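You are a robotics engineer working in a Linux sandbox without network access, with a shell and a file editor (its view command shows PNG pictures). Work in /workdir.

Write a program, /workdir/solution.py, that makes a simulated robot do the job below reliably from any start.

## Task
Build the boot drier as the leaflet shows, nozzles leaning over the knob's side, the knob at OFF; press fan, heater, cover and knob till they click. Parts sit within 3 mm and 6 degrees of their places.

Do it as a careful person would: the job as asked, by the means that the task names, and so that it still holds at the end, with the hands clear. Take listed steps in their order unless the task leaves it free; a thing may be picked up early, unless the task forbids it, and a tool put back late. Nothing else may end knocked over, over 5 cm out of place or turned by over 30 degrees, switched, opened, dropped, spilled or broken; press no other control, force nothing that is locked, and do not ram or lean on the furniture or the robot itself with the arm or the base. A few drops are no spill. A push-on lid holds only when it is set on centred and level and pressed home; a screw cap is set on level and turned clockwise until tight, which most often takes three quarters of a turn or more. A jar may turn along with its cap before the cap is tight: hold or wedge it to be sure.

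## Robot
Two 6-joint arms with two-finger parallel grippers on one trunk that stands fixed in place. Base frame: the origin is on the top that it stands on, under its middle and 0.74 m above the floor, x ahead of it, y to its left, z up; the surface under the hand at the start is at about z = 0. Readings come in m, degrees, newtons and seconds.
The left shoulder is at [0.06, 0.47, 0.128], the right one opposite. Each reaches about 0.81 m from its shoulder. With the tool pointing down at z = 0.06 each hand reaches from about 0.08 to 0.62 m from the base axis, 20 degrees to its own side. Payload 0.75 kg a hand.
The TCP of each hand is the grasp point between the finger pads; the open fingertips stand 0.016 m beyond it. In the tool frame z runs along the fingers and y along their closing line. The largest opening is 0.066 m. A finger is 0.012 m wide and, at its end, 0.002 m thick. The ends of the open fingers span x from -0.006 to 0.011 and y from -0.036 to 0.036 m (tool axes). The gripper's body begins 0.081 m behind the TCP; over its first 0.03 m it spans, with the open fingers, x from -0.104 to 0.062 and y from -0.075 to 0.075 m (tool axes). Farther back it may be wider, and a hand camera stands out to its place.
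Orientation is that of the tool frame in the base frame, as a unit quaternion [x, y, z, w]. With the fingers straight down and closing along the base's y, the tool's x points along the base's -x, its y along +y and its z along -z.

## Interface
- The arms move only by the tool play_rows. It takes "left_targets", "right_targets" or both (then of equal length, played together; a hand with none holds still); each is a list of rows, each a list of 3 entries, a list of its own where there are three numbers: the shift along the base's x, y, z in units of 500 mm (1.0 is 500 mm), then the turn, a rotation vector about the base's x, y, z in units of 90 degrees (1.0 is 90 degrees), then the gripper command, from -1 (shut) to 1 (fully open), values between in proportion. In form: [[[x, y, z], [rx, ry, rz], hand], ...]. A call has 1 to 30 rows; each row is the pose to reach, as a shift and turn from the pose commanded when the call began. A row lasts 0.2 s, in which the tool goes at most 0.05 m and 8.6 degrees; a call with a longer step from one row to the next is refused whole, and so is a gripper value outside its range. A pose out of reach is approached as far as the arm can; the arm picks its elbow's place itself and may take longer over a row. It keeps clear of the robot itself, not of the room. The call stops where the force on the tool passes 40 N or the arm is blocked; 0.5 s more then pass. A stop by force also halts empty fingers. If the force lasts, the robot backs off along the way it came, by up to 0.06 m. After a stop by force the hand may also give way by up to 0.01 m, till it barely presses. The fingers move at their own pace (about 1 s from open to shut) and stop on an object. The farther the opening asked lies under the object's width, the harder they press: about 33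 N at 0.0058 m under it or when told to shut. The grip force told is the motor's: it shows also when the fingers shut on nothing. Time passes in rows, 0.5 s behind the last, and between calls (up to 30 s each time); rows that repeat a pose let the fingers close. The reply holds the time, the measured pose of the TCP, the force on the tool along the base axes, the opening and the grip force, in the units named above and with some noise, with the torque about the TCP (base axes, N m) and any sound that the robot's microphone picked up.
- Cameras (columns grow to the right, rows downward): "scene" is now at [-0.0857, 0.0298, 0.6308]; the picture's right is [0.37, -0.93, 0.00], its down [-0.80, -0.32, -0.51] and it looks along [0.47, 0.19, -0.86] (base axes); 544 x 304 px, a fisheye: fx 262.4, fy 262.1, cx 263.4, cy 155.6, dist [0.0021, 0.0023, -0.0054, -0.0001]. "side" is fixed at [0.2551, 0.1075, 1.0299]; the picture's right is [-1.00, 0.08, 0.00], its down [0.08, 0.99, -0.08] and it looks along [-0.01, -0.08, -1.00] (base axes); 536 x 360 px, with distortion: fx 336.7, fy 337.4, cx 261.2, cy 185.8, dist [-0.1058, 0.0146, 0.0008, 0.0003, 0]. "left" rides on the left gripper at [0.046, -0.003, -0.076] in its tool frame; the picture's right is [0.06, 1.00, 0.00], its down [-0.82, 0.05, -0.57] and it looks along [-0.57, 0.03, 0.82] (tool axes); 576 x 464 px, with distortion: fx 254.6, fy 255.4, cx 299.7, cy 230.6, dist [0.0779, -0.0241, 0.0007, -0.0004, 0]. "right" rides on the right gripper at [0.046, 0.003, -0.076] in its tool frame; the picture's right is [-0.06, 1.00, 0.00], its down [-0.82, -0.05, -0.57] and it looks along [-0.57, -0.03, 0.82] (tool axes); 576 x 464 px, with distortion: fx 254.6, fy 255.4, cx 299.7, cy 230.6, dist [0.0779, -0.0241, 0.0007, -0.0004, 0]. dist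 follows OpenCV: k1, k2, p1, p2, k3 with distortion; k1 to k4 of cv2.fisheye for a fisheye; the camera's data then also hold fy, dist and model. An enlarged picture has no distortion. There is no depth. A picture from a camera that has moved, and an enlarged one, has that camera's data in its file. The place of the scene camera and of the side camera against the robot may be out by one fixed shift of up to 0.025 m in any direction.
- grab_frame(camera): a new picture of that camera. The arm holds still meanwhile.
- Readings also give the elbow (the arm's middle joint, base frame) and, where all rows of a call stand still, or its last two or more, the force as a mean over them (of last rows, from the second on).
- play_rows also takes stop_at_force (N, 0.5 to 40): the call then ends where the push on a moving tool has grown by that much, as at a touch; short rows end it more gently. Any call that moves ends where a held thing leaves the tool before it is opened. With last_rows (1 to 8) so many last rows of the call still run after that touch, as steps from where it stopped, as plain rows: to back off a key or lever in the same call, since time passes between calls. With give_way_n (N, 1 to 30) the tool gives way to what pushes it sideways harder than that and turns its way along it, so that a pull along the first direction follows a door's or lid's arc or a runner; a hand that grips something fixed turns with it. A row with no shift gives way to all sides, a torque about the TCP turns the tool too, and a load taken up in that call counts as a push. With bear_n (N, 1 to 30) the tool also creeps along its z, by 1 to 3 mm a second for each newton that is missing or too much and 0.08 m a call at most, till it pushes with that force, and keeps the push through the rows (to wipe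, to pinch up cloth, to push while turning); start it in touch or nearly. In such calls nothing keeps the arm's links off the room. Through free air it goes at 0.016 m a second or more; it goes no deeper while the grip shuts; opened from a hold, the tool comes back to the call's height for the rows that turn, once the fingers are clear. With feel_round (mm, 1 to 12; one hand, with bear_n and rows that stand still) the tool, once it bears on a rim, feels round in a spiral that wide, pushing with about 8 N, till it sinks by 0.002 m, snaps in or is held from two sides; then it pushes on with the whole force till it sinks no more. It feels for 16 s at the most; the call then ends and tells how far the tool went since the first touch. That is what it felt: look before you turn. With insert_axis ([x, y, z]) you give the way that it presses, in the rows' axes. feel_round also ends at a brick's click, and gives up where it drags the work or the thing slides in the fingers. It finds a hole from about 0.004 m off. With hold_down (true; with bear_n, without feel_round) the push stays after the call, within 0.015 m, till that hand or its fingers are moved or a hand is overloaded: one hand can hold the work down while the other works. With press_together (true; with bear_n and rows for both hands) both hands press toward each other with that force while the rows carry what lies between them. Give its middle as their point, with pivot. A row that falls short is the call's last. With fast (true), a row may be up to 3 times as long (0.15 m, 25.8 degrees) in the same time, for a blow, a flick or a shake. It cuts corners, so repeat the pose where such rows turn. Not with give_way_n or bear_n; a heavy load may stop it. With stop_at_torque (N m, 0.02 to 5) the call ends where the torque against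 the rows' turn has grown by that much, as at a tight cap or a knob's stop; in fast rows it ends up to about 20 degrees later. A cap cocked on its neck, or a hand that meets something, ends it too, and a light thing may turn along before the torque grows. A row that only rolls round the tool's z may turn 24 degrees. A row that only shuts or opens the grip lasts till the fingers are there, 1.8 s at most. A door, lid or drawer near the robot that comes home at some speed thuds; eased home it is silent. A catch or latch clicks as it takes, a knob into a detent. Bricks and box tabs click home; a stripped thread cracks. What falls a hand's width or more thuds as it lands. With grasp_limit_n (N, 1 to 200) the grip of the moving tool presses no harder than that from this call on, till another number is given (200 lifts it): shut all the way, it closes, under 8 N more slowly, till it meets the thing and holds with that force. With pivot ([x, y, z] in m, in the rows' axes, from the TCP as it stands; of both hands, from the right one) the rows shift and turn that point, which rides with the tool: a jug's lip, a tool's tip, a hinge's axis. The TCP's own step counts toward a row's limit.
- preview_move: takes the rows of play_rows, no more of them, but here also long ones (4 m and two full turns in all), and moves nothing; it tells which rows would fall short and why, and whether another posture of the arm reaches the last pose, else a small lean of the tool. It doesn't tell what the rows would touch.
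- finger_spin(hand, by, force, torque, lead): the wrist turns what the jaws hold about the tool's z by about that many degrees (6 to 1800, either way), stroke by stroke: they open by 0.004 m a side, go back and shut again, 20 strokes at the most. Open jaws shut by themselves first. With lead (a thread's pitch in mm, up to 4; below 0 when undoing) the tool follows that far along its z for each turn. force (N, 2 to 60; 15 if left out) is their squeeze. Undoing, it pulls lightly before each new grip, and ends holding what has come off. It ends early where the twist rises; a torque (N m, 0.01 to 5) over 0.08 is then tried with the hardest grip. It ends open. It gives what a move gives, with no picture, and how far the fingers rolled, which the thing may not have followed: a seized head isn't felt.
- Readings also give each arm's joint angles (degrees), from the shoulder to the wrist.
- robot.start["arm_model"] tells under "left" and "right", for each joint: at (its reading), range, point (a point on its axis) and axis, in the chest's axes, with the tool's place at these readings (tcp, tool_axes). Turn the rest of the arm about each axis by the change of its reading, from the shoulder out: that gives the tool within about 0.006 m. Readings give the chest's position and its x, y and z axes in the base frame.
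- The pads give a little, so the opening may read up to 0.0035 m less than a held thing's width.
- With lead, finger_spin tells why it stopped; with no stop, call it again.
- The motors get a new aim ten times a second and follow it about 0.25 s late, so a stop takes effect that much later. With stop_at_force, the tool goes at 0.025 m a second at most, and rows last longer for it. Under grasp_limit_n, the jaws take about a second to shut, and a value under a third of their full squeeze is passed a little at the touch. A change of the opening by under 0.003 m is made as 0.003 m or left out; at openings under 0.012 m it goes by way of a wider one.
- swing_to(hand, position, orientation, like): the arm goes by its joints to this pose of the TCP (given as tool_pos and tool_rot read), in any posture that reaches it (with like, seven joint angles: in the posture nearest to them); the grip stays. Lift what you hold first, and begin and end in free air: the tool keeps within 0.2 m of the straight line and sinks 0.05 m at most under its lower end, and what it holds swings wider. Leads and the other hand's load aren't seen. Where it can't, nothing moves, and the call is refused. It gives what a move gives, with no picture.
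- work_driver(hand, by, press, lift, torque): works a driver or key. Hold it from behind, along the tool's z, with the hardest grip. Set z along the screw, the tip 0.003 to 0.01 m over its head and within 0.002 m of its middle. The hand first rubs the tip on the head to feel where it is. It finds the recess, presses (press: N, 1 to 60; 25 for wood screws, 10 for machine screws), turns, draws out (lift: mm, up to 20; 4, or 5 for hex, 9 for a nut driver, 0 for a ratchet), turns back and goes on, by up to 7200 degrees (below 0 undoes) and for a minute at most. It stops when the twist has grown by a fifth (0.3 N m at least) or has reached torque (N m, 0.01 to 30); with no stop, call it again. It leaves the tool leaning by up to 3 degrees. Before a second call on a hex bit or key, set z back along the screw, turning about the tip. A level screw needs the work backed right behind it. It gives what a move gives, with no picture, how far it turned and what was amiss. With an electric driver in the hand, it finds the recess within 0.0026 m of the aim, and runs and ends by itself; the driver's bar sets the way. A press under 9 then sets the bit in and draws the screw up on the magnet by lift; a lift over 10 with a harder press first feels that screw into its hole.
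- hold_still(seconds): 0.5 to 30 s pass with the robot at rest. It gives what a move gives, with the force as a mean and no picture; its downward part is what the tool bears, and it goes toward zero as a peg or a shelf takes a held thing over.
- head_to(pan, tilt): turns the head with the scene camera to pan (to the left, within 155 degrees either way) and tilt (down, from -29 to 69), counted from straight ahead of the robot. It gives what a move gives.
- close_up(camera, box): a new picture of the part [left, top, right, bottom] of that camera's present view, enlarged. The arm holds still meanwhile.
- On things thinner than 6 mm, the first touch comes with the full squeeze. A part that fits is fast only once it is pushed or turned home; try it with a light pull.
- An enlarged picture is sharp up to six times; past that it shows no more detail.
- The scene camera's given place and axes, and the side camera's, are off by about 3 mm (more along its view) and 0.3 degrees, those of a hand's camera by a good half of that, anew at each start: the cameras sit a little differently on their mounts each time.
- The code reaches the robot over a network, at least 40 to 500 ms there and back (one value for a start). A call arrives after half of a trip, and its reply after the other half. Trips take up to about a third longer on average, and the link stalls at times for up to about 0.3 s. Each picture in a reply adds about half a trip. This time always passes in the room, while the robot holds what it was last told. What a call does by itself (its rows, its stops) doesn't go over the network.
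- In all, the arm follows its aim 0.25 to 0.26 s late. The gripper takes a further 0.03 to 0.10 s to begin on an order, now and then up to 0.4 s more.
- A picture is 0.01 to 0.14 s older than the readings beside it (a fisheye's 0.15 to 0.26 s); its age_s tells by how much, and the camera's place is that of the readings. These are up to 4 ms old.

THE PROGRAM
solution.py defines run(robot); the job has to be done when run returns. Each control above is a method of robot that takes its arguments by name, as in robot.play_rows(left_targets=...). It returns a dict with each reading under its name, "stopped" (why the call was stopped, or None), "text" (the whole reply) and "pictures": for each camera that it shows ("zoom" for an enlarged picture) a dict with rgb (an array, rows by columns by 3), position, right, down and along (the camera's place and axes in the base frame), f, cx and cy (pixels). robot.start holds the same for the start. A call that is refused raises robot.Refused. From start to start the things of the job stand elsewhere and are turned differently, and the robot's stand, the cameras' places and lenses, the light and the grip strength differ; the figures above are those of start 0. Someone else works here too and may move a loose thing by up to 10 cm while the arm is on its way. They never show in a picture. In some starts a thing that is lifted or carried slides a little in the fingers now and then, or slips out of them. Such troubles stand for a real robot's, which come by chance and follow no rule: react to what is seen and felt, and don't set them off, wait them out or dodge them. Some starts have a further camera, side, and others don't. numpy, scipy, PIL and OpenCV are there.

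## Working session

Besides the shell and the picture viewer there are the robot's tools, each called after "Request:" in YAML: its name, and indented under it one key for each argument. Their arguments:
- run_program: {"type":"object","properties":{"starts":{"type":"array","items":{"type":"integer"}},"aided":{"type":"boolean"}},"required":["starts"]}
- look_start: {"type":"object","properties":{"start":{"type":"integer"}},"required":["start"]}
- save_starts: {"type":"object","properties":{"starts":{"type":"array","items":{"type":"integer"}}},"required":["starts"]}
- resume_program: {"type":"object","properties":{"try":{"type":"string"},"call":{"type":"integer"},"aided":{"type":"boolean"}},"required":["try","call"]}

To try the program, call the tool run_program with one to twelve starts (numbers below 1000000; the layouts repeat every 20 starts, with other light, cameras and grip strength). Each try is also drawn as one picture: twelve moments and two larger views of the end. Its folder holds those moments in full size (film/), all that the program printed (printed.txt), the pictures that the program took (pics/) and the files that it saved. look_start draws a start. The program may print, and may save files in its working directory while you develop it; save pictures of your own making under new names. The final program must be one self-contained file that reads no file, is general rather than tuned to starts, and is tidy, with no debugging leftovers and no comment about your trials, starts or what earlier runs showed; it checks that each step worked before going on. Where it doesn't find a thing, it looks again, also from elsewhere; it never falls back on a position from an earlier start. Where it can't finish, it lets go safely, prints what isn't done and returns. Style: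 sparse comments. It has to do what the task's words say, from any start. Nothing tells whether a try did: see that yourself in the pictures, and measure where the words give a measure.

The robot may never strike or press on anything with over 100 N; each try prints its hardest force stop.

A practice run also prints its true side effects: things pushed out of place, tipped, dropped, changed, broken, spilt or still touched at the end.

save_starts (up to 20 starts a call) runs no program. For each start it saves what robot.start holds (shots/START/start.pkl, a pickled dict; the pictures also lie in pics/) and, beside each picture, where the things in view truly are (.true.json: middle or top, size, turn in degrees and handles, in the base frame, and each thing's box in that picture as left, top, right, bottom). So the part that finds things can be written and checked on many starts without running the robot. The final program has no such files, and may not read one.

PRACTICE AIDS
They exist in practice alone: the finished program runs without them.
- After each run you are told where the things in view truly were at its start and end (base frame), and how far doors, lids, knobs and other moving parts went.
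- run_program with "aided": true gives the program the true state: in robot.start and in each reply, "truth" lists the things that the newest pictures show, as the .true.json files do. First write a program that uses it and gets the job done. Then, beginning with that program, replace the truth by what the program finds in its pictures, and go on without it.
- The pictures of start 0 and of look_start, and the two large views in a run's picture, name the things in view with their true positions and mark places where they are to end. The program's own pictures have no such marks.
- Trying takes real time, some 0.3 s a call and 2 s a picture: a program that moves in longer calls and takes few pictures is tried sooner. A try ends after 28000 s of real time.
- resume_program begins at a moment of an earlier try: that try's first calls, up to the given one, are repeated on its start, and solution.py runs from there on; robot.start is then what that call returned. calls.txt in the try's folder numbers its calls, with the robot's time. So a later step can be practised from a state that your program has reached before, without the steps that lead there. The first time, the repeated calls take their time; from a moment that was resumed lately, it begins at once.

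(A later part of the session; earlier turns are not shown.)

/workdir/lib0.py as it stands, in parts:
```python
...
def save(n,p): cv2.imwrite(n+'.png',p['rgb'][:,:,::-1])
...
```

View /workdir/runs/029_start5005/film.png

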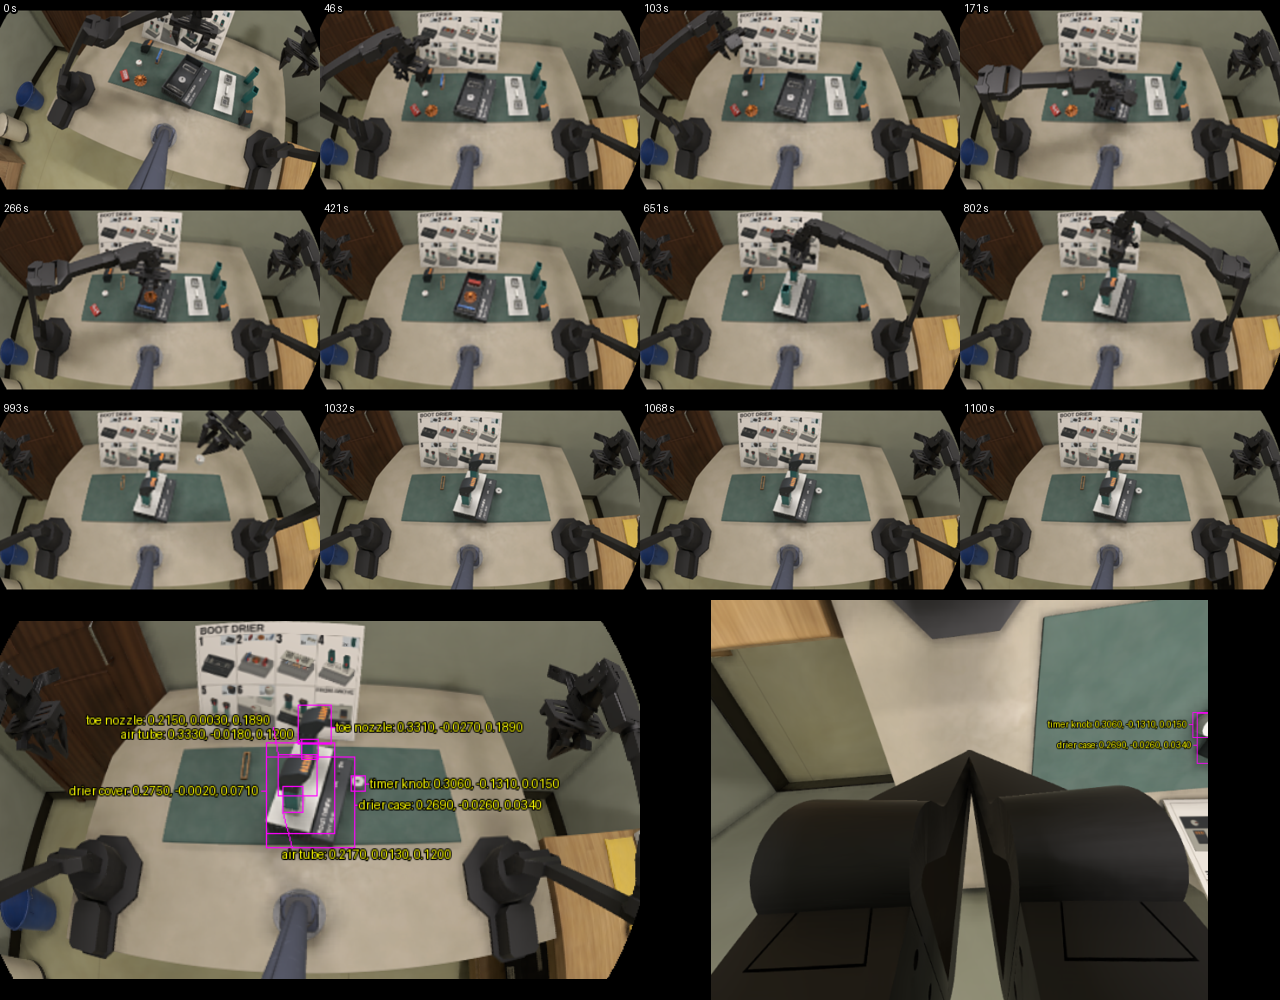

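```bash
cd /workdir && cat src/h_plan.py src/i_job.py
```

```text
# ---------------------------------------------------------------- planning

MARGIN = 28 * MM


def wide_opening(width):
    return min(width + 16 * MM, WIDEST)


def narrow_opening(width):
    return min(width + 9 * MM, WIDEST)


def closeness(clearance):
    return 5 * np.exp(-clearance / (5 * MM))


class Room:
    """Boxes round things, for the arms to keep clear of."""

    def __init__(self, placed):
        self.into = np.array([inv(T @ pose(p=centre)) for kind, T in placed for centre, _ in kind.blocks])
        self.half = np.concatenate([kind.blocks[:, 1] for kind, _ in placed])

    def distances(self, points, boxes=slice(None)):
        d = np.abs(apply(self.into[boxes], points)) - self.half[boxes, None]
        return norm(np.maximum(d, 0), axis=2) + np.minimum(d.max(2), 0)

    def clearance(self, points, radii):
        floor, sparse = (points[:, 2] - radii).min(), slice(None, None, -7)
        near = np.flatnonzero(self.distances(points[sparse]).min(1) < 0.15)
        return min(floor, (self.distances(points, near) - radii).min(initial=1))


def route(arm, room, goal, space):
    """Joint-space corners from here to the goal that keep the arm and its load clear."""
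    load = np.zeros((0, 3)) if arm.held is None else apply(arm.held.local, arm.held.kind.hull)

    def state(q):
        points, radii = arm.body(q, max(arm.gap, arm.opening))
        T = arm.joints.forward(q + arm.joints.offsets) @ arm.tool.local
        points, radii = np.r_[apply(T, load), points], np.r_[np.zeros(len(load)), radii]
        return room.clearance(points, radii), points

    ends = [state(arm.q), state(goal)]
    if ends[1][0] < space:
        raise NoWay('no room')

    def free(a, b):
        count = int(np.abs((b - a) / [1.5, 1.5, 2, 4, 4, 6]).max()) + 2
        for q in np.linspace(a, b, count)[np.argsort(np.arange(count) % 4, kind='stable')]:
            clearance, points = state(q)
            away = [c - 2 * MM + 0.2 * norm(points - p, axis=1).min() for c, p in ends]
            if clearance < min(MARGIN, *away):
                return False
        return True

    if free(arm.q, goal):
        return [goal]

    def detour(q, size):
        if random.random() < 0.4:
            scatter = random.normal(size=6) * [1, 0, 2, 1, 2, 1]
            return q + size * (scatter + random.random() * np.array([0, -12, 3, 0, 7, 0]))
        T = arm.joints.forward(q)
        away = random.random() * UP - random.random() * T[:3, 2] + 0.3 * random.normal(size=3)
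        return arm.joints.inverse(shifted(T, 0.06 * size * away))

    random, exits = np.random.default_rng(0), ([arm.q], [goal])
    for attempt in range(500):
        end = attempt % 2
        own, other = exits[end], exits[1 - end]
        q = np.clip(detour(own[0], 1 + 0.03 * attempt ** 0.9), LOWEST + 2, HIGHEST - 2)
        if free(own[0], q):
            own.append(q)
            for p in other[:1] + other[:0:-1][:4]:
                if free(p, q):
                    return [c for c in ([p, q] if end else [q, p]) if c is not arm.q and c is not goal] + [goal]
    raise NoWay('no clear way')


class Planner:
    """Chooses arm and grasp for a part, and where to set it down on the way if one grasp won't do.

    For a part in a tight spot the fingers open less and reach less deep."""

    def __init__(self, world, part, seat, holder=None, tight=False):
        self.world, self.part, self.seat, self.kind = world, part, seat, part.kind
        self.others = [(t.kind, t.T) for t in world.things if t.known and t is not part]
        self.room = Room(self.others)
        self.opening = narrow_opening if tight else wide_opening
        grasps = [(T @ at(0, 0, -4 * tight), width) for T, width in self.kind.grasps]
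        grasps += [(inv(part.local), holder.width)] if holder else []
        self.grasps = np.array([grasp for grasp, _ in grasps])
        self.choices = [(arm, *grasp) for arm in world.arms for grasp in grasps]
        self.held = holder and (world.arms.index(holder) + 1) * len(grasps) - 1

    def reach(self, poses, rise, lean):
        """The cost of each choice of arm and grasp at each pose of the part, obstacles aside."""
        tools = poses[:, None] @ self.grasps
        slant = 180 - tilt_of(tools)
        usable = (slant < 100) & ((tools[..., 2, :3] @ HAND[:, :3].T - HAND[:, 3]).min(-1) + tools[..., 2, 3] > 0)
        costs = []
        for arm in self.world.arms:
            low, high = arm.solve(tools[usable]), arm.solve(shifted(tools[usable], UP * rise))
            cost = np.full(usable.shape, np.inf)
            cost[usable] = np.where(np.abs(high - low).max(-1) < 40, arm.strain(low) + arm.strain(high), np.inf) / 2
            costs.append(cost + (slant / lean) ** 2)
        return np.concatenate(costs, 1)

    def cramped(self, rest):
        """The least crowding of each choice, wherever the part rests this way."""
        itself, costs = Room([(self.kind, rest)]), np.zeros(len(self.grasps))
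        for k, (_, grasp, width) in enumerate(self.choices[:len(self.kind.grasps)]):
            points, radii = hand_spheres(wide_opening(width))
            points = apply(rest @ grasp, points)
            least = (points[:, 2] - radii).min()
            rising = (itself.distances(points + UP * height) for height in np.arange(0, LIFT, 12 * MM))
            costs[k] = np.inf if least < 1 * MM or any((d < radii).any() for d in rising) else closeness(least)
        return np.tile(costs, len(self.world.arms))

    def crowding(self, T, k, opening, rise):
        """A cost for how near the arm comes to anything as it rises from the part."""
        arm, grasp, width = self.choices[k]
        itself, least, held = Room([(self.kind, T)]), 1, k == self.held
        for height in (0, rise, *np.arange(10 * MM, rise, 14 * MM)):
            body = arm.body(arm.solve(shifted(T @ grasp, UP * height)), opening(width))
            least = min(least, self.room.clearance(*body))
            if least < 0 if held else least < 1 * MM or (itself.distances(body[0]) - body[1]).min() < 0:
                return np.inf
        return closeness(least)

    def spots(self, rests):
        """Free, flat places to set the part down, in several headings."""
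        board, radius = self.world.board, norm(self.kind.shape.corners[:, :2], axis=1).max()
        grid = np.stack(np.meshgrid(np.arange(0.12, 0.47, 0.02), np.arange(-0.42, 0.43, 0.02), 0.03), -1).reshape(-1, 3)
        inset = (np.array([0.135, 0.35]) - np.abs(apply(inv(board.T), grid)[:, :2])).min(1)
        space = Room([p for p in self.others if p[0] is not board.kind]).distances(grid).min(0) - radius
        worth = np.where((np.abs(inset) > radius + 8 * MM) & (space > 12 * MM), np.minimum(space, 0.09), 0)
        poses, costs = [], []
        while worth.max() > 0 and len(poses) < 26 * 18 * len(rests):
            k = worth.argmax()
            worth[norm(grid - grid[k], axis=1) < 0.065] = 0
            place = np.r_[grid[k, :2], BOARD_TOP * (inset[k] > 0)]
            poses += [pose(rz(a), place) @ rest for a in range(0, 360, 20) for rest in rests]
            pale = self.kind.paint == 'white' and inset[k] < 0
            cost = 4 + 3 * norm(place - self.part.middle) + 2 * np.exp(-space[k] / 0.02) + 2 * pale
            costs += [cost] * 18 * len(rests)
        return np.array(poses).reshape(-1, 4, 4), np.array(costs)

    def search(self, rests, shunned):
        seats = np.array([self.seat.T @ twin for twin in self.kind.twins])
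        spots, fees = self.spots(rests) if rests else (np.zeros((0, 4, 4)), [])
        poses, first_seat = np.concatenate([[self.part.T], spots, seats]), 1 + len(spots)
        cost = np.r_[self.reach(poses[:first_seat], LIFT, 40), self.reach(seats, self.seat.rise, 22)]
        cost[0] += [3 * shunned.count(k) for k in range(len(self.choices))]
        fees, checked = np.r_[np.inf, fees, np.zeros(len(seats))], set()
        if self.held:
            cost[0], checked = np.where(np.arange(len(self.choices)) == self.held, 0, np.inf), {(0, self.held)}
            cost[first_seat:, self.held] += np.inf if self.seat.jammed else 0
        bare = cost.copy()
        for i, rest in enumerate(rests):
            cost[1 + i:first_seat:len(rests)] += self.cramped(rest)

        def check(legs):
            for place, k in set(legs) - checked:
                opening = narrow_opening if place >= first_seat else wide_opening if place else self.opening
                rise = self.seat.rise if place >= first_seat else LIFT
                cost[place, k] = bare[place, k] + self.crowding(poses[place], k, opening, rise)
                checked.add((place, k))

        if rests:
            check((p, k) for p, k in zip(*np.nonzero(cost < np.inf)) if p == 0 or p >= first_seat)
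        for _ in range(3000):
            value, stages = np.where(np.arange(len(poses)) < first_seat, np.inf, 0), []
            for _ in range(4 if rests else 1):
                onward = cost + (value + fees)[:, None]
                target = onward.argmin(0)
                total = cost + onward[target, np.arange(len(target))]
                stages.insert(0, (total.argmin(1), target))
                value[:first_seat] = total[:first_seat].min(1)
            if value[0] == np.inf:
                return np.inf, None
            here, legs = 0, []
            for choice, target in stages:
                if here < first_seat:
                    legs += [(here, choice[here]), (target[choice[here]], choice[here])]
                    here = legs[-1][0]
            if checked.issuperset(legs):
                place, k = legs[1]
                return value[0], (k, poses[place], place >= first_seat)
            check(legs)
        return np.inf, None

    def plan(self, shunned):
        """The first leg, if any: the index of a choice, the pose to bring the part to, and whether that is its seat."""
        cost, leg = self.search([], shunned)
        if cost > 10:
            leg = self.search(self.kind.rests[:1], shunned)[1] or self.search(self.kind.rests, shunned)[1]
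        return leg


# ---------------------------------------------------------------- the job

NUDGES = np.diag([4 * MM, 4 * MM, 0, 0, 0, 3])[[0, 1, 5]]
ROCKING = np.r_[NUDGES, np.diag([0, 0, 1 * MM, 0.8, 0.8, 0])[2:5]]
MISFITS = np.diag([0, 0, 5 * MM, 3, 3, 0])[2:5]
SEATED = spread((0.4, 0.4, 0.7), (0.7, 0.7, 1.5))
GENTLE, LIGHT, FIRM = 7, 11, 33  # N
SURVEY_POSES = ((230, 190, 25, 0), (260, 90, 70, 12), (330, 250, -10, -12))  # x, y, heading, lean
HUNT_POSES = ((360, 30, 55, 20), (430, 280, 20, 15), *SURVEY_POSES)


class Seat:
    """A place in the case or in the part of another seat, with the heights above it of its mouth and of free air.

    A part that snaps in has a crown, the height at which it can be pressed."""

    def __init__(self, parts, on, place, entry, rise, crown=0):
        self.parts, self.on, self.local = parts, on, at(*place)
        self.entry, self.rise, self.crown = entry * MM, rise * MM, crown * MM
        self.part, self.approach, self.jammed, self.snapped, self.presses = None, None, False, False, 0
        self.above, self.doubts = [], 0
        if isinstance(on, Seat):
            on.above.append(self)

    @property
    def host(self):
        return self.on.part if isinstance(self.on, Seat) else self.on

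    @property
    def T(self):
        return self.host.T @ self.local

    def holds(self, shift, degrees):
        """Whether a part sits here, within so many mm and degrees."""
        if self.part is None:
            return False
        middle = pose(p=self.part.kind.shape.middle)
        return not differ(self.local @ middle, self.part.local @ middle, shift, degrees)

    @property
    def done(self):
        return self.snapped if self.crown else self.holds(2.4, 4.5)

    @property
    def settled(self):
        """Done, or so deep after hard presses that it may be fast, and a pull would lift the case."""
        return self.done or self.presses >= 2 and self.holds(3, 6)

    @property
    def pressable(self):
        """Whether a part has been started here, turned the right way, and wants only a push."""
        started = self.crown and self.approach and self.holds(self.entry / MM - 2, 15)
        return started and self.presses < 2 and abs(yaw_of(self.part.local)) < 4

    @property
    def firm(self):
        """Whether its part has clicked or bears another, and so is surely in place."""
        return self.snapped or any(seat.part for seat in self.above)

    def vacate(self):
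        if self.part:
            self.part.attach(None)
        self.part, self.snapped, self.presses = None, False, 0


class Builder(World):
    def __init__(self, robot):
        super().__init__(robot)
        self.arms, self.shunned = [Arm(self, 'left', 1), Arm(self, 'right', -1)], []
        cover = Seat([self.cover], self.case, (0, 0, 47.8), 7.2, 35, 26.8)
        tubes = [Seat(self.tubes, cover, (x, 0, 10.2), 22.3, 42) for x in (-60, 60)]
        self.seats = [Seat([self.filter], self.case, (-72, 0, 12), 16, 56),
                      Seat([self.fan], self.case, (-8, 0, 18), 17, 52, 29),
                      Seat([self.heater], self.case, (62, 0, 11.5), 12.5, 58, 34),
                      cover, *tubes, *[Seat(self.nozzles, tube, (0, 0, 90), 20, 45) for tube in tubes],
                      Seat([self.knob], self.case, (60, -70, 34.2), 9.8, 31, 18)]

    def loose(self):
        return [thing for thing in (self.case, *self.parts) if thing.parent is None]

    def observe_build(self, views):
        return self.observe(views, self.case, moves=ROCKING, company=[seat.part for seat in self.seats if seat.part])

    def travel(self, arm, q, space=-3 * MM):
        if arm.strain(q) == np.inf:
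            raise NoWay('out of reach')
        room = Room([(t.kind, t.T) for t in self.things if t.known and t is not arm.held])
        arm.swing(route(arm, room, q, space))

    def park(self, *arms):
        for arm in arms:
            if not arm.parked:
                self.travel(arm, arm.home)

    def glance(self, thing):
        return [self.zoom(thing.middle, 1.3 * thing.kind.shape.radius)]

    def survey(self):
        """Finds every loose thing with the head camera and checks the seated ones, the arms out of its way."""
        self.park(*self.arms)
        for pan in (0, 15, -15):
            self.aim_head(pan)
            views = self.overview()
            if not (self.board.known or self.find_board(views)):
                continue
            self.leaflet.known = self.leaflet.known or self.find_leaflet(views)
            if self.case.known and not self.observe_build(self.glance(self.case)):
                self.case.known = not self.cover.known  # a fallen cover may hide it
            for thing in self.loose():
                if thing.known and thing is not self.case:
                    thing.known = self.observe(self.glance(thing), thing, moves=NUDGES) is not False
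            for thing in self.loose():
                thing.known = thing.known or self.find(views, thing, self.zoom)
            if all(thing.known for thing in self.loose()):
                break
        if not self.case.known:
            raise Trouble("can't find the case")
        for seat in self.seats[::-1]:
            part = seat.part
            if part and self.observe(self.glance(part), part, moves=() if seat.firm else MISFITS) is False:
                if not seat.firm and self.find(views, part, self.zoom):
                    seat.vacate()
                part.known = True

    def hover(self, arm, spots):
        """Yields hand-camera views from a few places over the board."""
        self.park(*(other for other in self.arms if other is not arm))
        arm.grip(WIDEST)
        for x, y, heading, lean in spots:
            R = rz(-heading * arm.side) @ ry(180 - lean)
            for z in (205, 280):
                try:
                    self.travel(arm, arm.solve(at(x, y * arm.side, z, R)), MARGIN)
                except NoWay:
                    continue
                yield [arm.look()]
                break

    def take_in(self, views, skip=()):
        """Learns from all that these views show; returns the loose things that aren't where they were."""
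        if self.orient(views) is False:
            return []
        things = [t for t in (self.case, *self.parts) if t.known and t not in skip]
        things.sort(key=lambda t: -t.kind.shape.radius / norm(t.middle - views[0].camera[:3, 3]) ** 0.5)
        return [t for t in things if self.observe(views, t) is False and t.parent is None]

    def calibrate(self, arm):
        """The fingers show how the camera sits, and known things how the joint readings are off."""
        for views in self.hover(arm, SURVEY_POSES):
            self.observe(views, arm.tips)
            self.take_in(views)
        arm.calibrated = bool(self.orient([arm.look()]))
        if not arm.calibrated:
            raise Trouble(f"the {arm.name} camera doesn't see what the head saw")

    def hunt(self, part):
        """Looks for a part with the hand cameras."""
        for arm in self.arms:
            for views in self.hover(arm, HUNT_POSES):
                self.orient(views)
                if self.find(views, part, arm.look):
                    return
        raise Trouble(f"can't find the {part.name}")

    def adopt(self, part):
        """Looks whether a dropped part has fallen into its seat."""
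        seat = next(seat for seat in self.seats if part in seat.parts and not seat.part)
        part.reset(seat.local, seat.host, spread((0.5, 0.5, 3), 2))
        views = self.glance(part)
        if (self.observe(views, part, moves=np.r_[NUDGES, MISFITS]) and (part.local - seat.local)[2, 3] > -3 * MM
                and self.explained(views[0], part.kind.shape, part.T, self.around(part)) > 0.05):
            seat.part, part.known = part, True
        else:
            part.attach(None)

    def pick(self, arm, part, grasp, width, opening):
        """Takes a part, unless it has moved so much that a new plan is due."""
        planned = part.T @ grasp
        arm.grip(opening)
        self.travel(arm, arm.solve(shifted(planned, UP * LIFT)))
        views = [arm.look()]
        for thing in self.take_in(views, [part]):
            if norm(thing.middle - part.middle) < 0.1 and self.observe(self.glance(thing), thing) is False:
                raise Trouble(f"the {thing.name} isn't where it was")
        for height in (18 * MM, 3 * MM, 0):
            if not self.observe(views if height > 10 * MM else [arm.look()], part, moves=NUDGES):
                if height > 10 * MM and self.find(views, part, arm.look):
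                    return
                part.known = True
                raise Trouble(f"the {part.name} isn't where it was")
            if differ(planned, part.T @ grasp, 10, 12):
                return
            arm.settle(shifted(part.T @ grasp, UP * height), (1.6 if height else 0.8) * MM)
        arm.grip(0)
        if not -5 * MM < arm.gap - width < 3 * MM:
            arm.grip(opening)
            raise Trouble(f'missed the {part.name}')
        arm.held, arm.taken_at, arm.width = part, arm.tool.T, width
        error = delta(inv(grasp), inv(arm.tool.T) @ part.T) * [1, 0, 1, 0, 1, 0]
        part.reset(moved(inv(grasp), error), arm.tool, spread(0.4, 0.6))
        part.loosen(arm.slides().T @ arm.slides() / 25)
        arm.rise(14 * MM, 4 * MM, rest=False)
        arm.rise(LIFT - 14 * MM, 8 * MM)
        self.check_load(arm, [arm.look()])

    def confirm(self, glances, thing, moves):
        """Looks at a thing from two sides; whether either of them showed it."""
        pairs = glances, glances[::-1]
        return any([self.observe(views, thing, moves=moves, witness=other) for views, other in pairs])

    def check_load(self, arm, hand, head=None):
        if arm.empty or not self.confirm((hand, head or self.glance(arm.held)), arm.held, arm.slides()):
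            raise Trouble(f"the {arm.held.name} isn't in the hand as it was")

    def set_down(self, arm, part, T):
        """Puts the held part down, unless it has slid so much that a new plan is due."""
        grasp = inv(part.local)
        self.travel(arm, arm.solve(shifted(T @ grasp, UP * LIFT)))
        views = [arm.look()]
        self.take_in(views, [part])
        self.check_load(arm, views)
        if differ(grasp, inv(part.local), 4, 6):
            return
        arm.settle(shifted(T @ inv(part.local), UP * 7 * MM), 1.6 * MM)
        arm.bear_down(T @ inv(part.local), UP, -8 * MM, GENTLE)
        level = self.resting(part.kind, self.upright(part.T, part.kind))[0][0]
        part.reset(level, None, spread((2, 2, 0.7), (0.7, 0.7, 2)))
        arm.let_go(wide_opening(arm.width))
        arm.rise(LIFT)
        if not self.observe([arm.look()], part, moves=NUDGES):
            raise Trouble(f"the {part.name} didn't stay where it was put")

    def sight(self, arm, seat, afresh=False):
        """Measures the seat and the held part from the head and from the hand; returns these views.

        The hand and its load may hide the case, so after two more surveys its known place is trusted."""
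        hand, head = [arm.look()], [self.zoom(seat.T[:3, 3], 0.13)]
        if afresh:
            seen = self.observe_build(head)
            self.orient(hand)
            if not (seen or self.observe_build(hand)) and seat.doubts < 2:
                seat.doubts += 1
                raise Trouble("the case isn't where it was")
        if arm.held:
            self.check_load(arm, hand, head)
        hosts = [seat.host]
        while hosts[-1].parent:
            hosts.append(hosts[-1].parent)
        seen = [self.observe(views, host) for views in (head, hand) for host in hosts[::-1]]
        return (hand, head) if afresh or any(seen) else self.sight(arm, seat, True)

    def insert(self, arm, part, seat, twin):
        """Puts the held part in its seat, unless one of them has moved so much that a new plan is due."""
        def goal(height=0, aside=(0, 0, 0)):
            return shifted(seat.T @ pose(p=UP * height) @ twin @ inv(part.local), aside)

        def sink(line, floor, limit):
            arm.bear_down(line, seat.T[:3, 2], floor, limit)
            if arm.snaps > snaps:
                return 0
            self.sight(arm, seat, True)
            return (inv(seat.T) @ part.T @ inv(twin))[2, 3]

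        grasp, planned, snaps = inv(part.local), seat.T, arm.snaps
        seat.approach = arm, twin @ grasp
        self.travel(arm, arm.solve(goal(seat.rise)))
        self.sight(arm, seat, True)
        across = unit(arm.tool.T[:3, 1] * [1, 1, 0]) * 2 * MM
        along = np.cross(across, UP)
        for aside in (0 * UP, 0 * UP, along, -along, across, -across):
            for gap in (10, 4, 3, 3):
                if differ(planned, seat.T, 15, 10) or differ(grasp, inv(part.local), 4, 6):
                    return
                arm.glide(goal(seat.entry + gap * MM, aside))
                self.sight(arm, seat)
                if gap < 5 and arm.miss(goal(seat.entry + gap * MM, aside)) < 1.1 * MM:
                    break
            centre = inv(seat.T) @ goal()
            height = sink(goal(0, aside), -3 * MM, LIGHT)
            askew = part is self.knob and abs(yaw_of(inv(seat.T) @ part.T)) > 3
            if arm.snaps > snaps or height < seat.entry - 3.5 * MM and not askew:
                break
        else:
            seat.jammed = True
            raise Trouble(f"the {part.name} won't go in")
        for _ in range(2):
            if arm.snaps == snaps and (seat.crown or height > 1.5 * MM):
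                floor = (inv(seat.T) @ arm.tool.T - centre)[2, 3] - height - 5 * MM
                before, height = height, sink(seat.T @ centre, floor, 0.66 * arm.squeeze)
                if before - height < 1 * MM:
                    break
        seat.part, seat.snapped = part, arm.snaps > snaps
        lift = pose(p=UP * height * (height > 3 * MM and not seat.snapped))
        part.reset(seat.local @ lift, seat.host, SEATED)
        arm.let_go(narrow_opening(arm.width))
        arm.rise(seat.rise)
        seat.snapped = arm.snaps > snaps
        self.verify(arm, seat)

    def verify(self, arm, seat):
        part = seat.part
        if seat.snapped:
            part.reset(seat.local @ pose(rz(yaw_of(part.local))), seat.host, SEATED)
        seen = self.confirm(self.sight(arm, seat, True), part, () if seat.firm else MISFITS)
        if not (seen or seat.firm):
            seat.vacate()
            raise Trouble(f"the {part.name} isn't in its seat")

    def press(self, seat):
        """Presses a part home with the shut fingertips."""
        def goal(height=0):
            R = (seat.T @ tool)[:3, :3]
            return pose(R, apply(seat.T, UP * (seat.crown + height)) - R @ TIP)

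        (arm, tool), seat.presses = seat.approach, seat.presses + 1
        proud, snaps = max((seat.part.local - seat.local)[2, 3], 0), arm.snaps
        arm.grip(0)
        self.travel(arm, arm.solve(goal(proud + 20 * MM)))
        self.sight(arm, seat, True)
        for height in (10 * MM, 5 * MM):
            arm.settle(goal(proud + height))
            self.sight(arm, seat)
        arm.bear_down(goal(), seat.T[:3, 2], -7 * MM, FIRM)
        seat.snapped = arm.snaps > snaps
        arm.glide(goal(seat.rise))
        seat.part.loosen(spread((0.3, 0.3, 2), 1))
        self.verify(arm, seat)

    def fill(self, seat):
        """Brings a part to its seat, by way of other places if it needs another grasp."""
        def effort(part):
            distance = norm(part.middle - seat.T[:3, 3]) + 0.3 * (tilt_of(part.T) > 45)
            return part.parent not in [arm.tool for arm in self.arms], part.parent is not None, part.known, distance

        part = min(seat.parts, key=effort)
        if not part.known:
            self.hunt(part)
        for _ in range(14):
            holder = next((arm for arm in self.arms if arm.held), None)
            for tight in (False, True):
                planner = Planner(self, part, seat, holder, tight)
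                leg = planner.plan([] if holder else self.shunned)
                if leg:
                    break
            else:
                raise Trouble('no way to hold the ' + part.name)
            k, target, final = leg
            arm, grasp, width = planner.choices[k]
            self.park(*(other for other in self.arms if other is not arm))
            if not holder:
                self.shunned.append(k)
                self.pick(arm, part, grasp, width, planner.opening(width))
            elif final:
                self.insert(arm, part, seat, inv(seat.T) @ target)
            else:
                self.set_down(arm, part, target)
                self.shunned, seat.jammed = [], seat.jammed and bool(arm.held)
            if seat.part:
                return

    def recover(self):
        """Gets the hands clear, then looks at everything anew."""
        for arm in self.arms:
            arm.back_off()
            if arm.held and arm.empty:
                part, arm.held = arm.held, None
                part.attach(None)
                part.known = False
                self.park(*self.arms)
                self.adopt(part)
        self.survey()

    def persist(self, done, step, tries=12):
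        """Repeats a step till it is done, and recovers after any trouble."""
        troubled = False
        for _ in range(tries):
            try:
                if troubled:
                    self.recover()
                troubled = False
                if done():
                    return True
                step()
            except (Trouble, ValueError, cv2.error) as trouble:
                print('Trouble:', trouble)
                troubled = True
        return done()

    def prepare(self):
        if not self.case.known:
            for arm in self.arms:
                arm.anchor()
                arm.swing([arm.home])
            self.survey()
        for arm in self.arms:
            if not arm.calibrated:
                self.calibrate(arm)

    def advance(self, seat):
        if seat.pressable:
            self.press(seat)
        else:
            seat.vacate()
            self.fill(seat)

    def build(self):
        if not self.persist(lambda: all(arm.calibrated for arm in self.arms), self.prepare, 3):
            return
        for _ in range(3):
            for seat in self.seats:
                self.shunned = []
                if not self.persist(lambda: seat.settled, partial(self.advance, seat)) and not seat.holds(3, 6):
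                    return
            with suppress(Trouble):
                self.survey()
            if all(seat.settled for seat in self.seats):
                return

    def put_back(self, arm):
        self.travel(arm, arm.solve(shifted(arm.taken_at, UP * LIFT)))
        arm.settle(shifted(arm.taken_at, UP * 15 * MM))
        arm.bear_down(arm.taken_at, UP, -8 * MM, GENTLE)
        arm.held.attach(None)
        arm.let_go(wide_opening(arm.width))
        arm.rise(LIFT)

    def stand_down(self):
        """Returns what is still held to where it was taken from, and takes the hands away."""
        for arm in self.arms * 3:
            with suppress(Trouble):
                arm.back_off()
                if arm.held:
                    self.put_back(arm)
                self.park(arm)


def run(robot):
    builder = Builder(robot)
    builder.build()
    builder.stand_down()
    missing = [seat.parts[0].name for seat in builder.seats if not (seat.done and seat.holds(3, 6))]
    print('Not done: ' + ', '.join(missing) if missing else 'The boot drier is built.')
```

```bash
cd /workdir && cat src/a_geom.py src/b_shape.py src/c_parts.py
```

```text
"""Builds the boot drier in the leaflet's order: filter, fan, heater, cover, tubes, nozzles, knob.

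Shapes of the parts are fitted to the pictures of the head and hand cameras, and one Kalman filter holds their
poses together with the errors of the arms. Each part is brought over its seat by sight and pushed till it is home.
"""
from contextlib import suppress
from functools import partial
from itertools import product

import cv2
import numpy as np
from scipy.spatial.transform import Rotation

MM = 0.001
EYE = np.eye(4)
UP = np.array([0, 0, 1.0])
inv, norm = np.linalg.inv, np.linalg.norm


# ---------------------------------------------------------------- geometry

def turn(vector):
    return cv2.Rodrigues(np.radians(np.array(vector, float)))[0]


def spin(axis, degrees):
    a, i, j = np.radians(degrees), (axis + 1) % 3, (axis + 2) % 3
    R = np.zeros(np.shape(a) + (3, 3))
    R[..., axis, axis] = 1
    R[..., i, i] = R[..., j, j] = np.cos(a)
    R[..., j, i], R[..., i, j] = np.sin(a), -np.sin(a)
    return R


rx, ry, rz = (partial(spin, axis) for axis in range(3))


def pose(R=np.eye(3), p=(0, 0, 0)):
    T = np.zeros(np.broadcast_shapes(R.shape[:-2], np.shape(p)[:-1]) + (4, 4))
    T[..., :3, :3], T[..., :3, 3], T[..., 3, 3] = R, p, 1
    return T


def at(x, y, z, R=np.eye(3)):
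    return pose(R, np.array([x, y, z]) * MM)


def apply(T, points):
    if T.ndim == 2:
        return points @ T[:3, :3].T + T[:3, 3]
    return points @ T[:, :3, :3].transpose(0, 2, 1) + T[:, None, :3, 3]


def rotvec(R):
    return Rotation.from_matrix(R[:3, :3]).as_rotvec(degrees=True)


def unit(v):
    return v / np.maximum(norm(v, axis=-1, keepdims=True), 1e-12)


def shifted(T, d):
    return pose(T[..., :3, :3], T[..., :3, 3] + d)


def delta(A, B):
    """Shift (m) and turn (degrees) that take pose A to pose B."""
    return np.r_[B[:3, 3] - A[:3, 3], rotvec(B[:3, :3] @ A[:3, :3].T)]


def differ(A, B, shift, degrees):
    d = delta(A, B)
    return norm(d[:3]) > shift * MM or norm(d[3:]) > degrees


def moved(T, d):
    return pose(turn(d[3:]) @ T[:3, :3], T[:3, 3] + d[:3])


def tilt_of(T):
    return np.degrees(np.arccos(np.clip(T[..., 2, 2], -1, 1)))


def yaw_of(T):
    return np.degrees(np.arctan2(T[1, 0] - T[0, 1], T[0, 0] + T[1, 1]))


# ---------------------------------------------------------------- shapes

PAINT = {name: np.log(np.array(rgb, float) + 8) for name, rgb in dict(
    black=(30, 30, 30), dark=(72, 74, 77), white=(215, 215, 212), grey=(186, 186, 181),
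    steel=(115, 115, 114), vent=(92, 92, 97), orange=(205, 118, 55), red=(160, 66, 60), blue=(72, 112, 170),
    teal=(80, 142, 141), wood=(160, 120, 80), board=(76, 93, 86), table=(175, 165, 145)).items()}


def rect(w, d, z, x=0, y=0):
    return np.array([[x - w / 2, y - d / 2, z], [x + w / 2, y - d / 2, z],
                     [x + w / 2, y + d / 2, z], [x - w / 2, y + d / 2, z]], float)


def ring(r, z, x=0, y=0, n=24):
    a = np.arange(n) * 2 * np.pi / n
    return np.c_[x + r * np.cos(a), y + r * np.sin(a), np.full(n, z)]


class Shape:
    """A surface of flat faces, given in mm, with the edges that show in a picture."""

    def __init__(self):
        self.faces, self.edges, self.colours, self.backdrop = [], [], set(), False

    def face(self, points, paint):
        p = points * MM
        self.colours.add(paint)
        normal = unit(np.cross(p - p[0], np.roll(p, -1, 0) - p[0]).sum(0))
        self.faces += [(p[[0, k, k + 1]], normal, PAINT[paint]) for k in range(1, len(p) - 1)]
        return [(a, b, normal) for a, b in zip(p, np.roll(p, -1, 0))]

    def loft(self, paint, *rings, caps=True, soft=False):
        sides = []
        for low, high in zip(rings, rings[1:]):
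            for k in range(len(low)):
                sides += self.face(np.array([low[k - 1], low[k], high[k], high[k - 1]]), paint)
        if caps:
            sides += self.face(rings[0][::-1], paint) + self.face(rings[-1], paint)
        seen = {}
        for a, b, normal in sides:
            other = seen.pop((b.tobytes(), a.tobytes()), None)
            if other is None:
                seen[a.tobytes(), b.tobytes()] = normal
            elif np.cross(normal, other) @ (b - a) > 1e-9:
                self.edges.append((a, b, normal, other, not soft and normal @ other < 0.95))
        return self

    def mark(self, paint, points):
        self.edges += [(a, b, n, n, True) for a, b, n in self.face(points, paint)]
        return self

    def done(self):
        self.tris, self.normals, self.paints = map(np.array, zip(*self.faces))
        self.a, self.b, self.left, self.right, self.sharp = map(np.array, zip(*self.edges))
        return self.bound(np.unique(self.tris.reshape(-1, 3), axis=0))

    def bound(self, corners):
        self.corners, self.middle = corners, (corners.min(0) + corners.max(0)) / 2
        self.radius = norm(corners - self.middle, axis=1).max()
        return self


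def merge(pieces):
    """One shape made of several placed ones."""
    whole = Shape()
    for names, place in ((('tris', 'a', 'b', 'corners'), apply), (('paints', 'sharp'), lambda T, v: v),
                         (('normals', 'left', 'right'), lambda T, v: v @ T[:3, :3].T)):
        for name in names:
            setattr(whole, name, np.concatenate([place(T, getattr(shape, name)) for shape, T in pieces]))
    return whole.bound(whole.corners)


# ---------------------------------------------------------------- the kit (mm)

PAD, TIP = np.array([[2.7, 0, 8], [2.7, 0, 16]]) * MM
HALF_TURN = (EYE, pose(rz(180)))
AROUND = range(-180, 180, 15)
FROM_ABOVE = (-45, -30, -20, -10, 0, 10, 20, 30, 45)


def span(x0, x1, y0, y1, z):
    return rect(x1 - x0, y1 - y0, z, (x0 + x1) / 2, (y0 + y1) / 2)


def block(w, d, z0, z1, x=0, y=0):
    return np.array([[x, y, (z0 + z1) / 2], [w / 2, d / 2, (z1 - z0) / 2]]) * MM


def socket(shape, paint, w, d, z0, z1, x=0, flat=1.5, wall=3.0, lead=3.0):
    steps = ((0, z0), (0, z1), (flat, z1), (wall, z1 - lead), (wall, z0))
    return shape.loft(paint, *[rect(w - 2 * i, d - 2 * i, z, x) for i, z in steps], caps=False)


def rounded(shape, paint, w, d, z0, z1, r, y=0):
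    steps = ((0, z0), (0, z1 - r), (0.3 * r, z1 - 0.3 * r), (r, z1))
    return shape.loft(paint, *[rect(w - 2 * i, d - 2 * i, z, 0, y) for i, z in steps], soft=True)


def grille(shape, paint, x, count, pitch, width, z0, z1):
    for side in (1, -1):
        for y in (np.arange(count) - (count - 1) / 2) * pitch:
            a, b = y - width / 2, y + width / 2
            shape.mark(paint, np.array([[x, a, z0], [x, b, z0], [x, b, z1], [x, a, z1]]) * [side, side, 1])
    return shape


def pinches(points, heading, width, leans):
    """Grasps (tool pose in the part, width) that close along a level heading of the part."""
    turns = [rz(heading - 90 + flip) @ ry(180 + lean) for flip in (0, 180) for lean in leans]
    return [(pose(R, np.array(p) * MM - R @ PAD), width * MM) for p in points for R in turns]


class Kind:
    """How a sort of thing looks, what room it takes, how it can rest and how it can be held."""

    def __init__(self, shape, paint, blocks, rests=(), twins=(EYE,), grasps=()):
        self.shape, self.paint, self.blocks = shape.done(), paint, np.array(blocks)
        self.twins, self.grasps = twins, list(grasps)
        faces = np.stack(np.meshgrid(*[np.linspace(-1, 1, 5)] * 3), -1).reshape(-1, 3)
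        faces = faces[(np.abs(faces) == 1).sum(1) > 1]
        self.hull = np.concatenate([centre + faces * half for centre, half in self.blocks])
        self.rests = []
        for R in (np.eye(3), *rests):
            lowest, middle = (shape.corners @ R[2]).min(), R @ shape.middle
            self.rests.append(pose(R, (-middle[0], -middle[1], -lowest)))


def make_board():
    shape = Shape().loft('board', rect(270, 700, -6), rect(270, 700, 0))
    shape.backdrop = True
    return Kind(shape, 'board', [block(270, 700, -30, 0)])


def make_stand():
    return Kind(socket(Shape(), 'wood', 79.2, 15.2, 0, 10), 'wood', [block(80, 16, 0, 10)])


def make_leaflet():
    shape = Shape().loft('white', rect(4, 420, 0), rect(4, 420, 265, 124))
    return Kind(shape, 'white', [block(200, 420, z, z + 45, 98 + z * 0.47) for z in range(0, 265, 45)])


def make_column(foot, radius, height, berth):
    """A part of the robot's stand, with the berth that the arms give it."""
    shape = Shape().loft('dark', ring(foot, 0, n=16), ring(foot, 20, n=16))
    shape.loft('dark', ring(radius, 20, n=8), ring(radius, 120, n=8))
    sizes = ((2, 0.85), (1.5, 1.5), (0.85, 2))
    tiers = ((foot + 12, 22), (berth, height))
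    return Kind(shape, 'dark', [block(w * r, d * r, 0, h) for r, h in tiers for w, d in sizes])


def make_case():
    shape = socket(Shape(), 'dark', 215.2, 91.2, 0, 55, flat=2.4, wall=3.6, lead=2.4)
    shape.face(rect(208, 84, 10), 'dark')
    rounded(shape, 'dark', 216, 52.4, 0, 34, 3, -71.8)
    socket(shape, 'grey', 15.2, 79.2, 10, 28, -72)
    socket(shape, 'grey', 25.2, 63.2, 10, 24, 62)
    shape.loft('steel', ring(16, 10, -8), ring(16, 18, -8), caps=False).mark('white', ring(16, 18, -8))
    for x, y, z0, z1 in ((-8, 0, 18, 35), (60, -70, 34, 44)):
        shape.loft('steel', *[ring(r, z, x, y, 12) for r, z in ((3, z0), (3, z1 - 2), (1.5, z1))], soft=True)
        shape.mark('white', ring(1.5, z1 + 0.02, x, y, 12))
    strokes = [(x, x + 2, -68.5, -59) for x in (-95.1, -61.7, -51.9, -42, -32.1, -28.3, -19.2)]
    strokes += [(-28.3, -20.9, y, y + 1.6) for y in (-68.5, -64.5, -60.6)]
    strokes += [(-64.6, -56.7, -60.6, -59), (78.5, 84.3, -75, -73.7), (89.2, 90.9, -74.9, -66.3),
                (93.2, 94.9, -74.9, -70)]
    for x in (30.3, 36.2):
        strokes += [(x, x + 1.5, -73.9, -67.2), (x, x + 4.9, -68.4, -67.2), (x, x + 4.9, -71.4, -70.2)]
    for stroke in strokes:
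        shape.mark('white', span(*stroke, 34.4))
    for x, y, r in ((-81.05, -63.75, 4.85), (-70.3, -63.75, 4.85), (25.85, -70.6, 3.4)):
        shape.mark('white', ring(r, 34.4, x, y, 16)).mark('dark', ring(0.63 * r, 34.42, x, y, 12))
    walls = [block(216, 4, 0, 55, 0, y) for y in (-44, 44)] + [block(4, 92, 0, 55, x) for x in (-106, 106)]
    return Kind(shape, 'dark', walls + [
        block(216, 98, 0, 10), block(216, 52, 0, 34, 0, -72), block(15, 79, 0, 28, -72),
        block(25, 63, 0, 24, 62), block(6, 6, 0, 35, -8), block(6, 6, 0, 44, 60, -70)])


def make_filter():
    shape = Shape().loft('blue', rect(6, 70, 0), rect(7.8, 72, 2), rect(7.8, 72, 35))
    grasps = pinches([(0, 0, 29.5)], 0, 8, FROM_ABOVE)
    grasps += [(at(0, 0, 17.5, ry(90)) @ T, w) for T, w in pinches([(0, 0, -7), (0, 0, 7)], 0, 35, AROUND)]
    return Kind(grille(shape, 'grey', 3.95, 1, 0, 63, 5, 30), 'blue', [block(8, 72, 0, 35)],
                (ry(90), rx(90)), HALF_TURN, grasps)


def make_heater():
    shape = Shape().loft('red', rect(17.2, 55.2, 0), rect(18, 56, 0.6), rect(18, 56, 34))
    grasps = pinches([(0, 0, 26)], 0, 18, FROM_ABOVE) + pinches([(0, 0, 17)], 0, 18, AROUND)
    grasps += pinches([(-3.5, 0, 20), (3.5, 0, 20)], 90, 56, range(-180, 180, 5))
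    grasps += [(at(0, 0, 17, ry(a)) @ T, w) for a in (-90, 90) for T, w in pinches([(0, 0, 2)], 0, 34, (-20, 0, 20))]
    return Kind(grille(shape, 'white', 9.4, 14, 3.4, 1.5, 13.2, 30.8), 'red', [block(18, 56, 0, 34)],
                (ry(90), rx(180), rx(90)), HALF_TURN, grasps)


def make_fan():
    shape = Shape().loft('orange', ring(29, 0, n=36), ring(29, 3, n=36))
    shape.loft('orange', ring(8, 3), ring(8, 28), ring(7, 29))
    for a in range(0, 360, 30):
        shape.loft('orange', *[span(14, 28.5, -0.8, 0.8, z) @ rz(a).T for z in (3, 15)])
    grasps = [g for a in range(0, 180, 30) for g in pinches([(0, 0, 25)], a, 16, FROM_ABOVE)]
    grasps += pinches([(0, 0, 12)], 0, 57, range(-180, 180, 5))
    return Kind(shape, 'orange', [block(58, 34, 0, 15), block(34, 58, 0, 15), block(16, 16, 0, 29)],
                (rx(147), rx(90)), [pose(rz(a)) for a in range(0, 360, 30)], grasps)


def make_cover():
    shape = Shape().loft('white', rect(216, 92, 7.2), rect(216, 92, 10.2))
    shape.loft('grey', rect(204, 80, 0), rect(206.8, 82.8, 3), rect(206.8, 82.8, 7.2), soft=True)
    for x in (-60, 60):
        socket(shape, 'grey', 43.2, 35.2, 10.2, 32.5, x)
        for k in range(-2, 3):
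            shape.mark('vent', rect(3.6, 20, 10.6, x + 6 * k))
    rounded(shape, 'white', 40, 12, 10.2, 26.8, 2)
    blocks = [block(216, 92, 0, 10), block(40, 12, 0, 27), block(43, 35, 0, 32, -60), block(43, 35, 0, 32, 60)]
    grasps = pinches([(0, 0, 21.5)], 90, 12, FROM_ABOVE[1:-1]) + pinches([(0, 0, 21.5)], 0, 40, FROM_ABOVE)
    return Kind(shape, 'white', blocks, (), HALF_TURN, grasps)


def make_tube():
    steps = ((1.2, 0), (0, 2.4), (0, 107.6), (1.2, 110), (3, 110), (3, 0), (1.2, 0))
    shape = Shape().loft('teal', *[rect(36 - 2 * i, 28 - 2 * i, z) for i, z in steps], caps=False)
    points = [(0, 0, 14), (0, 0, 96)]
    twins = HALF_TURN + (at(0, 0, 110, rx(180)), at(0, 0, 110, ry(180)))
    return Kind(shape, 'teal', [block(36, 28, 0, 110)], (rx(90), ry(90)), twins,
                pinches(points, 90, 28, AROUND) + pinches(points, 0, 36, AROUND))


def make_nozzle():
    shape = Shape().loft('dark', rect(43.2, 35.2, 0), rect(43.2, 35.2, 21))
    side = np.array([[-18.2, 21.3], [18.2, 21.3], [17.7, 35.1], [8.3, 51.6], [-19.6, 68], [-32.8, 68],
                     [-37.6, 58.7], [-36.7, 55.8]])
    inward = unit(np.roll(side, -1, 0) - side) @ [[0, 1], [-1, 0]]
    inward = (inward + np.roll(inward, 1, 0)) / (1 + (inward * np.roll(inward, 1, 0)).sum(1))[:, None]
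    steps = ((-21.4, 3), (-20.5, 0.9), (-18.4, 0), (18.4, 0), (20.5, 0.9), (21.4, 3))
    shape.loft('dark', *[np.c_[np.full(8, x), side + inward * i] for x, i in steps], soft=True)
    for x in range(-14, 15, 7):
        shape.mark('orange', span(x - 2.05, x + 2.05, -32.7, -20.5, 68.2))
    grasps = pinches([(0, -3, 41)], 0, 43, AROUND) + pinches([(0, 0, 11)], 90, 35, AROUND)
    return Kind(shape, 'dark', [block(43, 36, 0, 50), block(43, 40, 40, 68, 0, -18)],
                (rx(71), ry(90), ry(-90), rx(-120), rx(-150)), (EYE,), grasps)


def make_knob():
    shape = Shape().loft('white', ring(15, 0, n=32), ring(15, 16.5, n=32), ring(13.5, 18, n=32))
    shape.mark('red', span(-13.7, -1.7, -1.4, 1.4, 18.4))
    grasps = [g for a in range(0, 180, 15) for g in pinches([(0, 0, 11.5)], a, 30, FROM_ABOVE)]
    grasps += [g for a in (0, 90) for g in pinches([(0, 0, 6.5)], a, 30, (135, 180, 225))]
    return Kind(shape, 'white', [block(30, 18, 0, 18), block(18, 30, 0, 18)],
                (rx(180), rx(90), ry(90), ry(-90)), (EYE,), grasps)
```

```bash
cd /workdir && sed -n 555,625p runs/029_start5005/calls.txt | cut -c1-200 | grep -v close_up; python3 - <<'E'
from PIL import Image
import glob
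f=sorted(glob.glob('runs/029_start5005/pics/8[12]*_zoom.png'))[-12:]
ims=[Image.open(x).convert('RGB').resize((320,240)) for x in f]
M=Image.new('RGB',(1280,720))
for i,m in enumerate(ims): M.paste(m,(i%4*320,i//4*240))
M.save('v/k5005.png')
print(f)
E
```

```text
556 883.4 s play_rows
557 885.0 s play_rows
558 886.7 s play_rows
559 888.5 s play_rows
560 890.5 s play_rows
561 893.1 s play_rows
562 894.2 s hold_still
565 902.7 s play_rows
566 903.8 s hold_still
569 907.6 s play_rows
570 908.9 s play_rows
571 910.1 s play_rows
572 911.3 s play_rows
573 912.5 s play_rows
574 913.8 s play_rows
575 915.0 s play_rows
576 916.6 s play_rows
577 918.2 s play_rows
578 922.2 s play_rows
579 923.3 s hold_still
581 931.7 s play_rows
582 933.4 s play_rows
583 940.5 s play_rows
584 947.1 s play_rows
585 950.5 s play_rows
586 951.6 s hold_still
588 954.6 s play_rows
589 955.7 s hold_still
591 957.9 s play_rows
592 959.0 s hold_still
594 960.8 s play_rows
595 962.4 s play_rows
596 964.1 s play_rows
597 965.9 s play_rows
598 967.9 s play_rows
599 970.5 s play_rows
600 971.6 s hold_still
603 979.8 s play_rows
604 986.4 s play_rows
605 993.0 s play_rows
606 993.7 s play_rows
607 994.5 s swing_to
608 999.9 s play_rows
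610 1002.0 s head_to
611 1003.1 s hold_still
612 1003.2 s grab_frame
625 1012.1 s head_to
['runs/029_start5005/pics/818_zoom.png', 'runs/029_start5005/pics/819_zoom.png', 'runs/029_start5005/pics/820_zoom.png', 'runs/029_start5005/pics/821_zoom.png', 'runs/029_start5005/pics/822_zoom.png', 'runs/029_start5005/pics/823_zoom.png', 'runs/029_start5005/pics/824_zoom.png', 'runs/029_start5005/pics/825_zoom.png', 'runs/029_start5005/pics/826_zoom.png', 'runs/029_start5005/pics/827_zoom.png', 'runs/029_start5005/pics/828_zoom.png', 'runs/029_start5005/pics/829_zoom.png']
```

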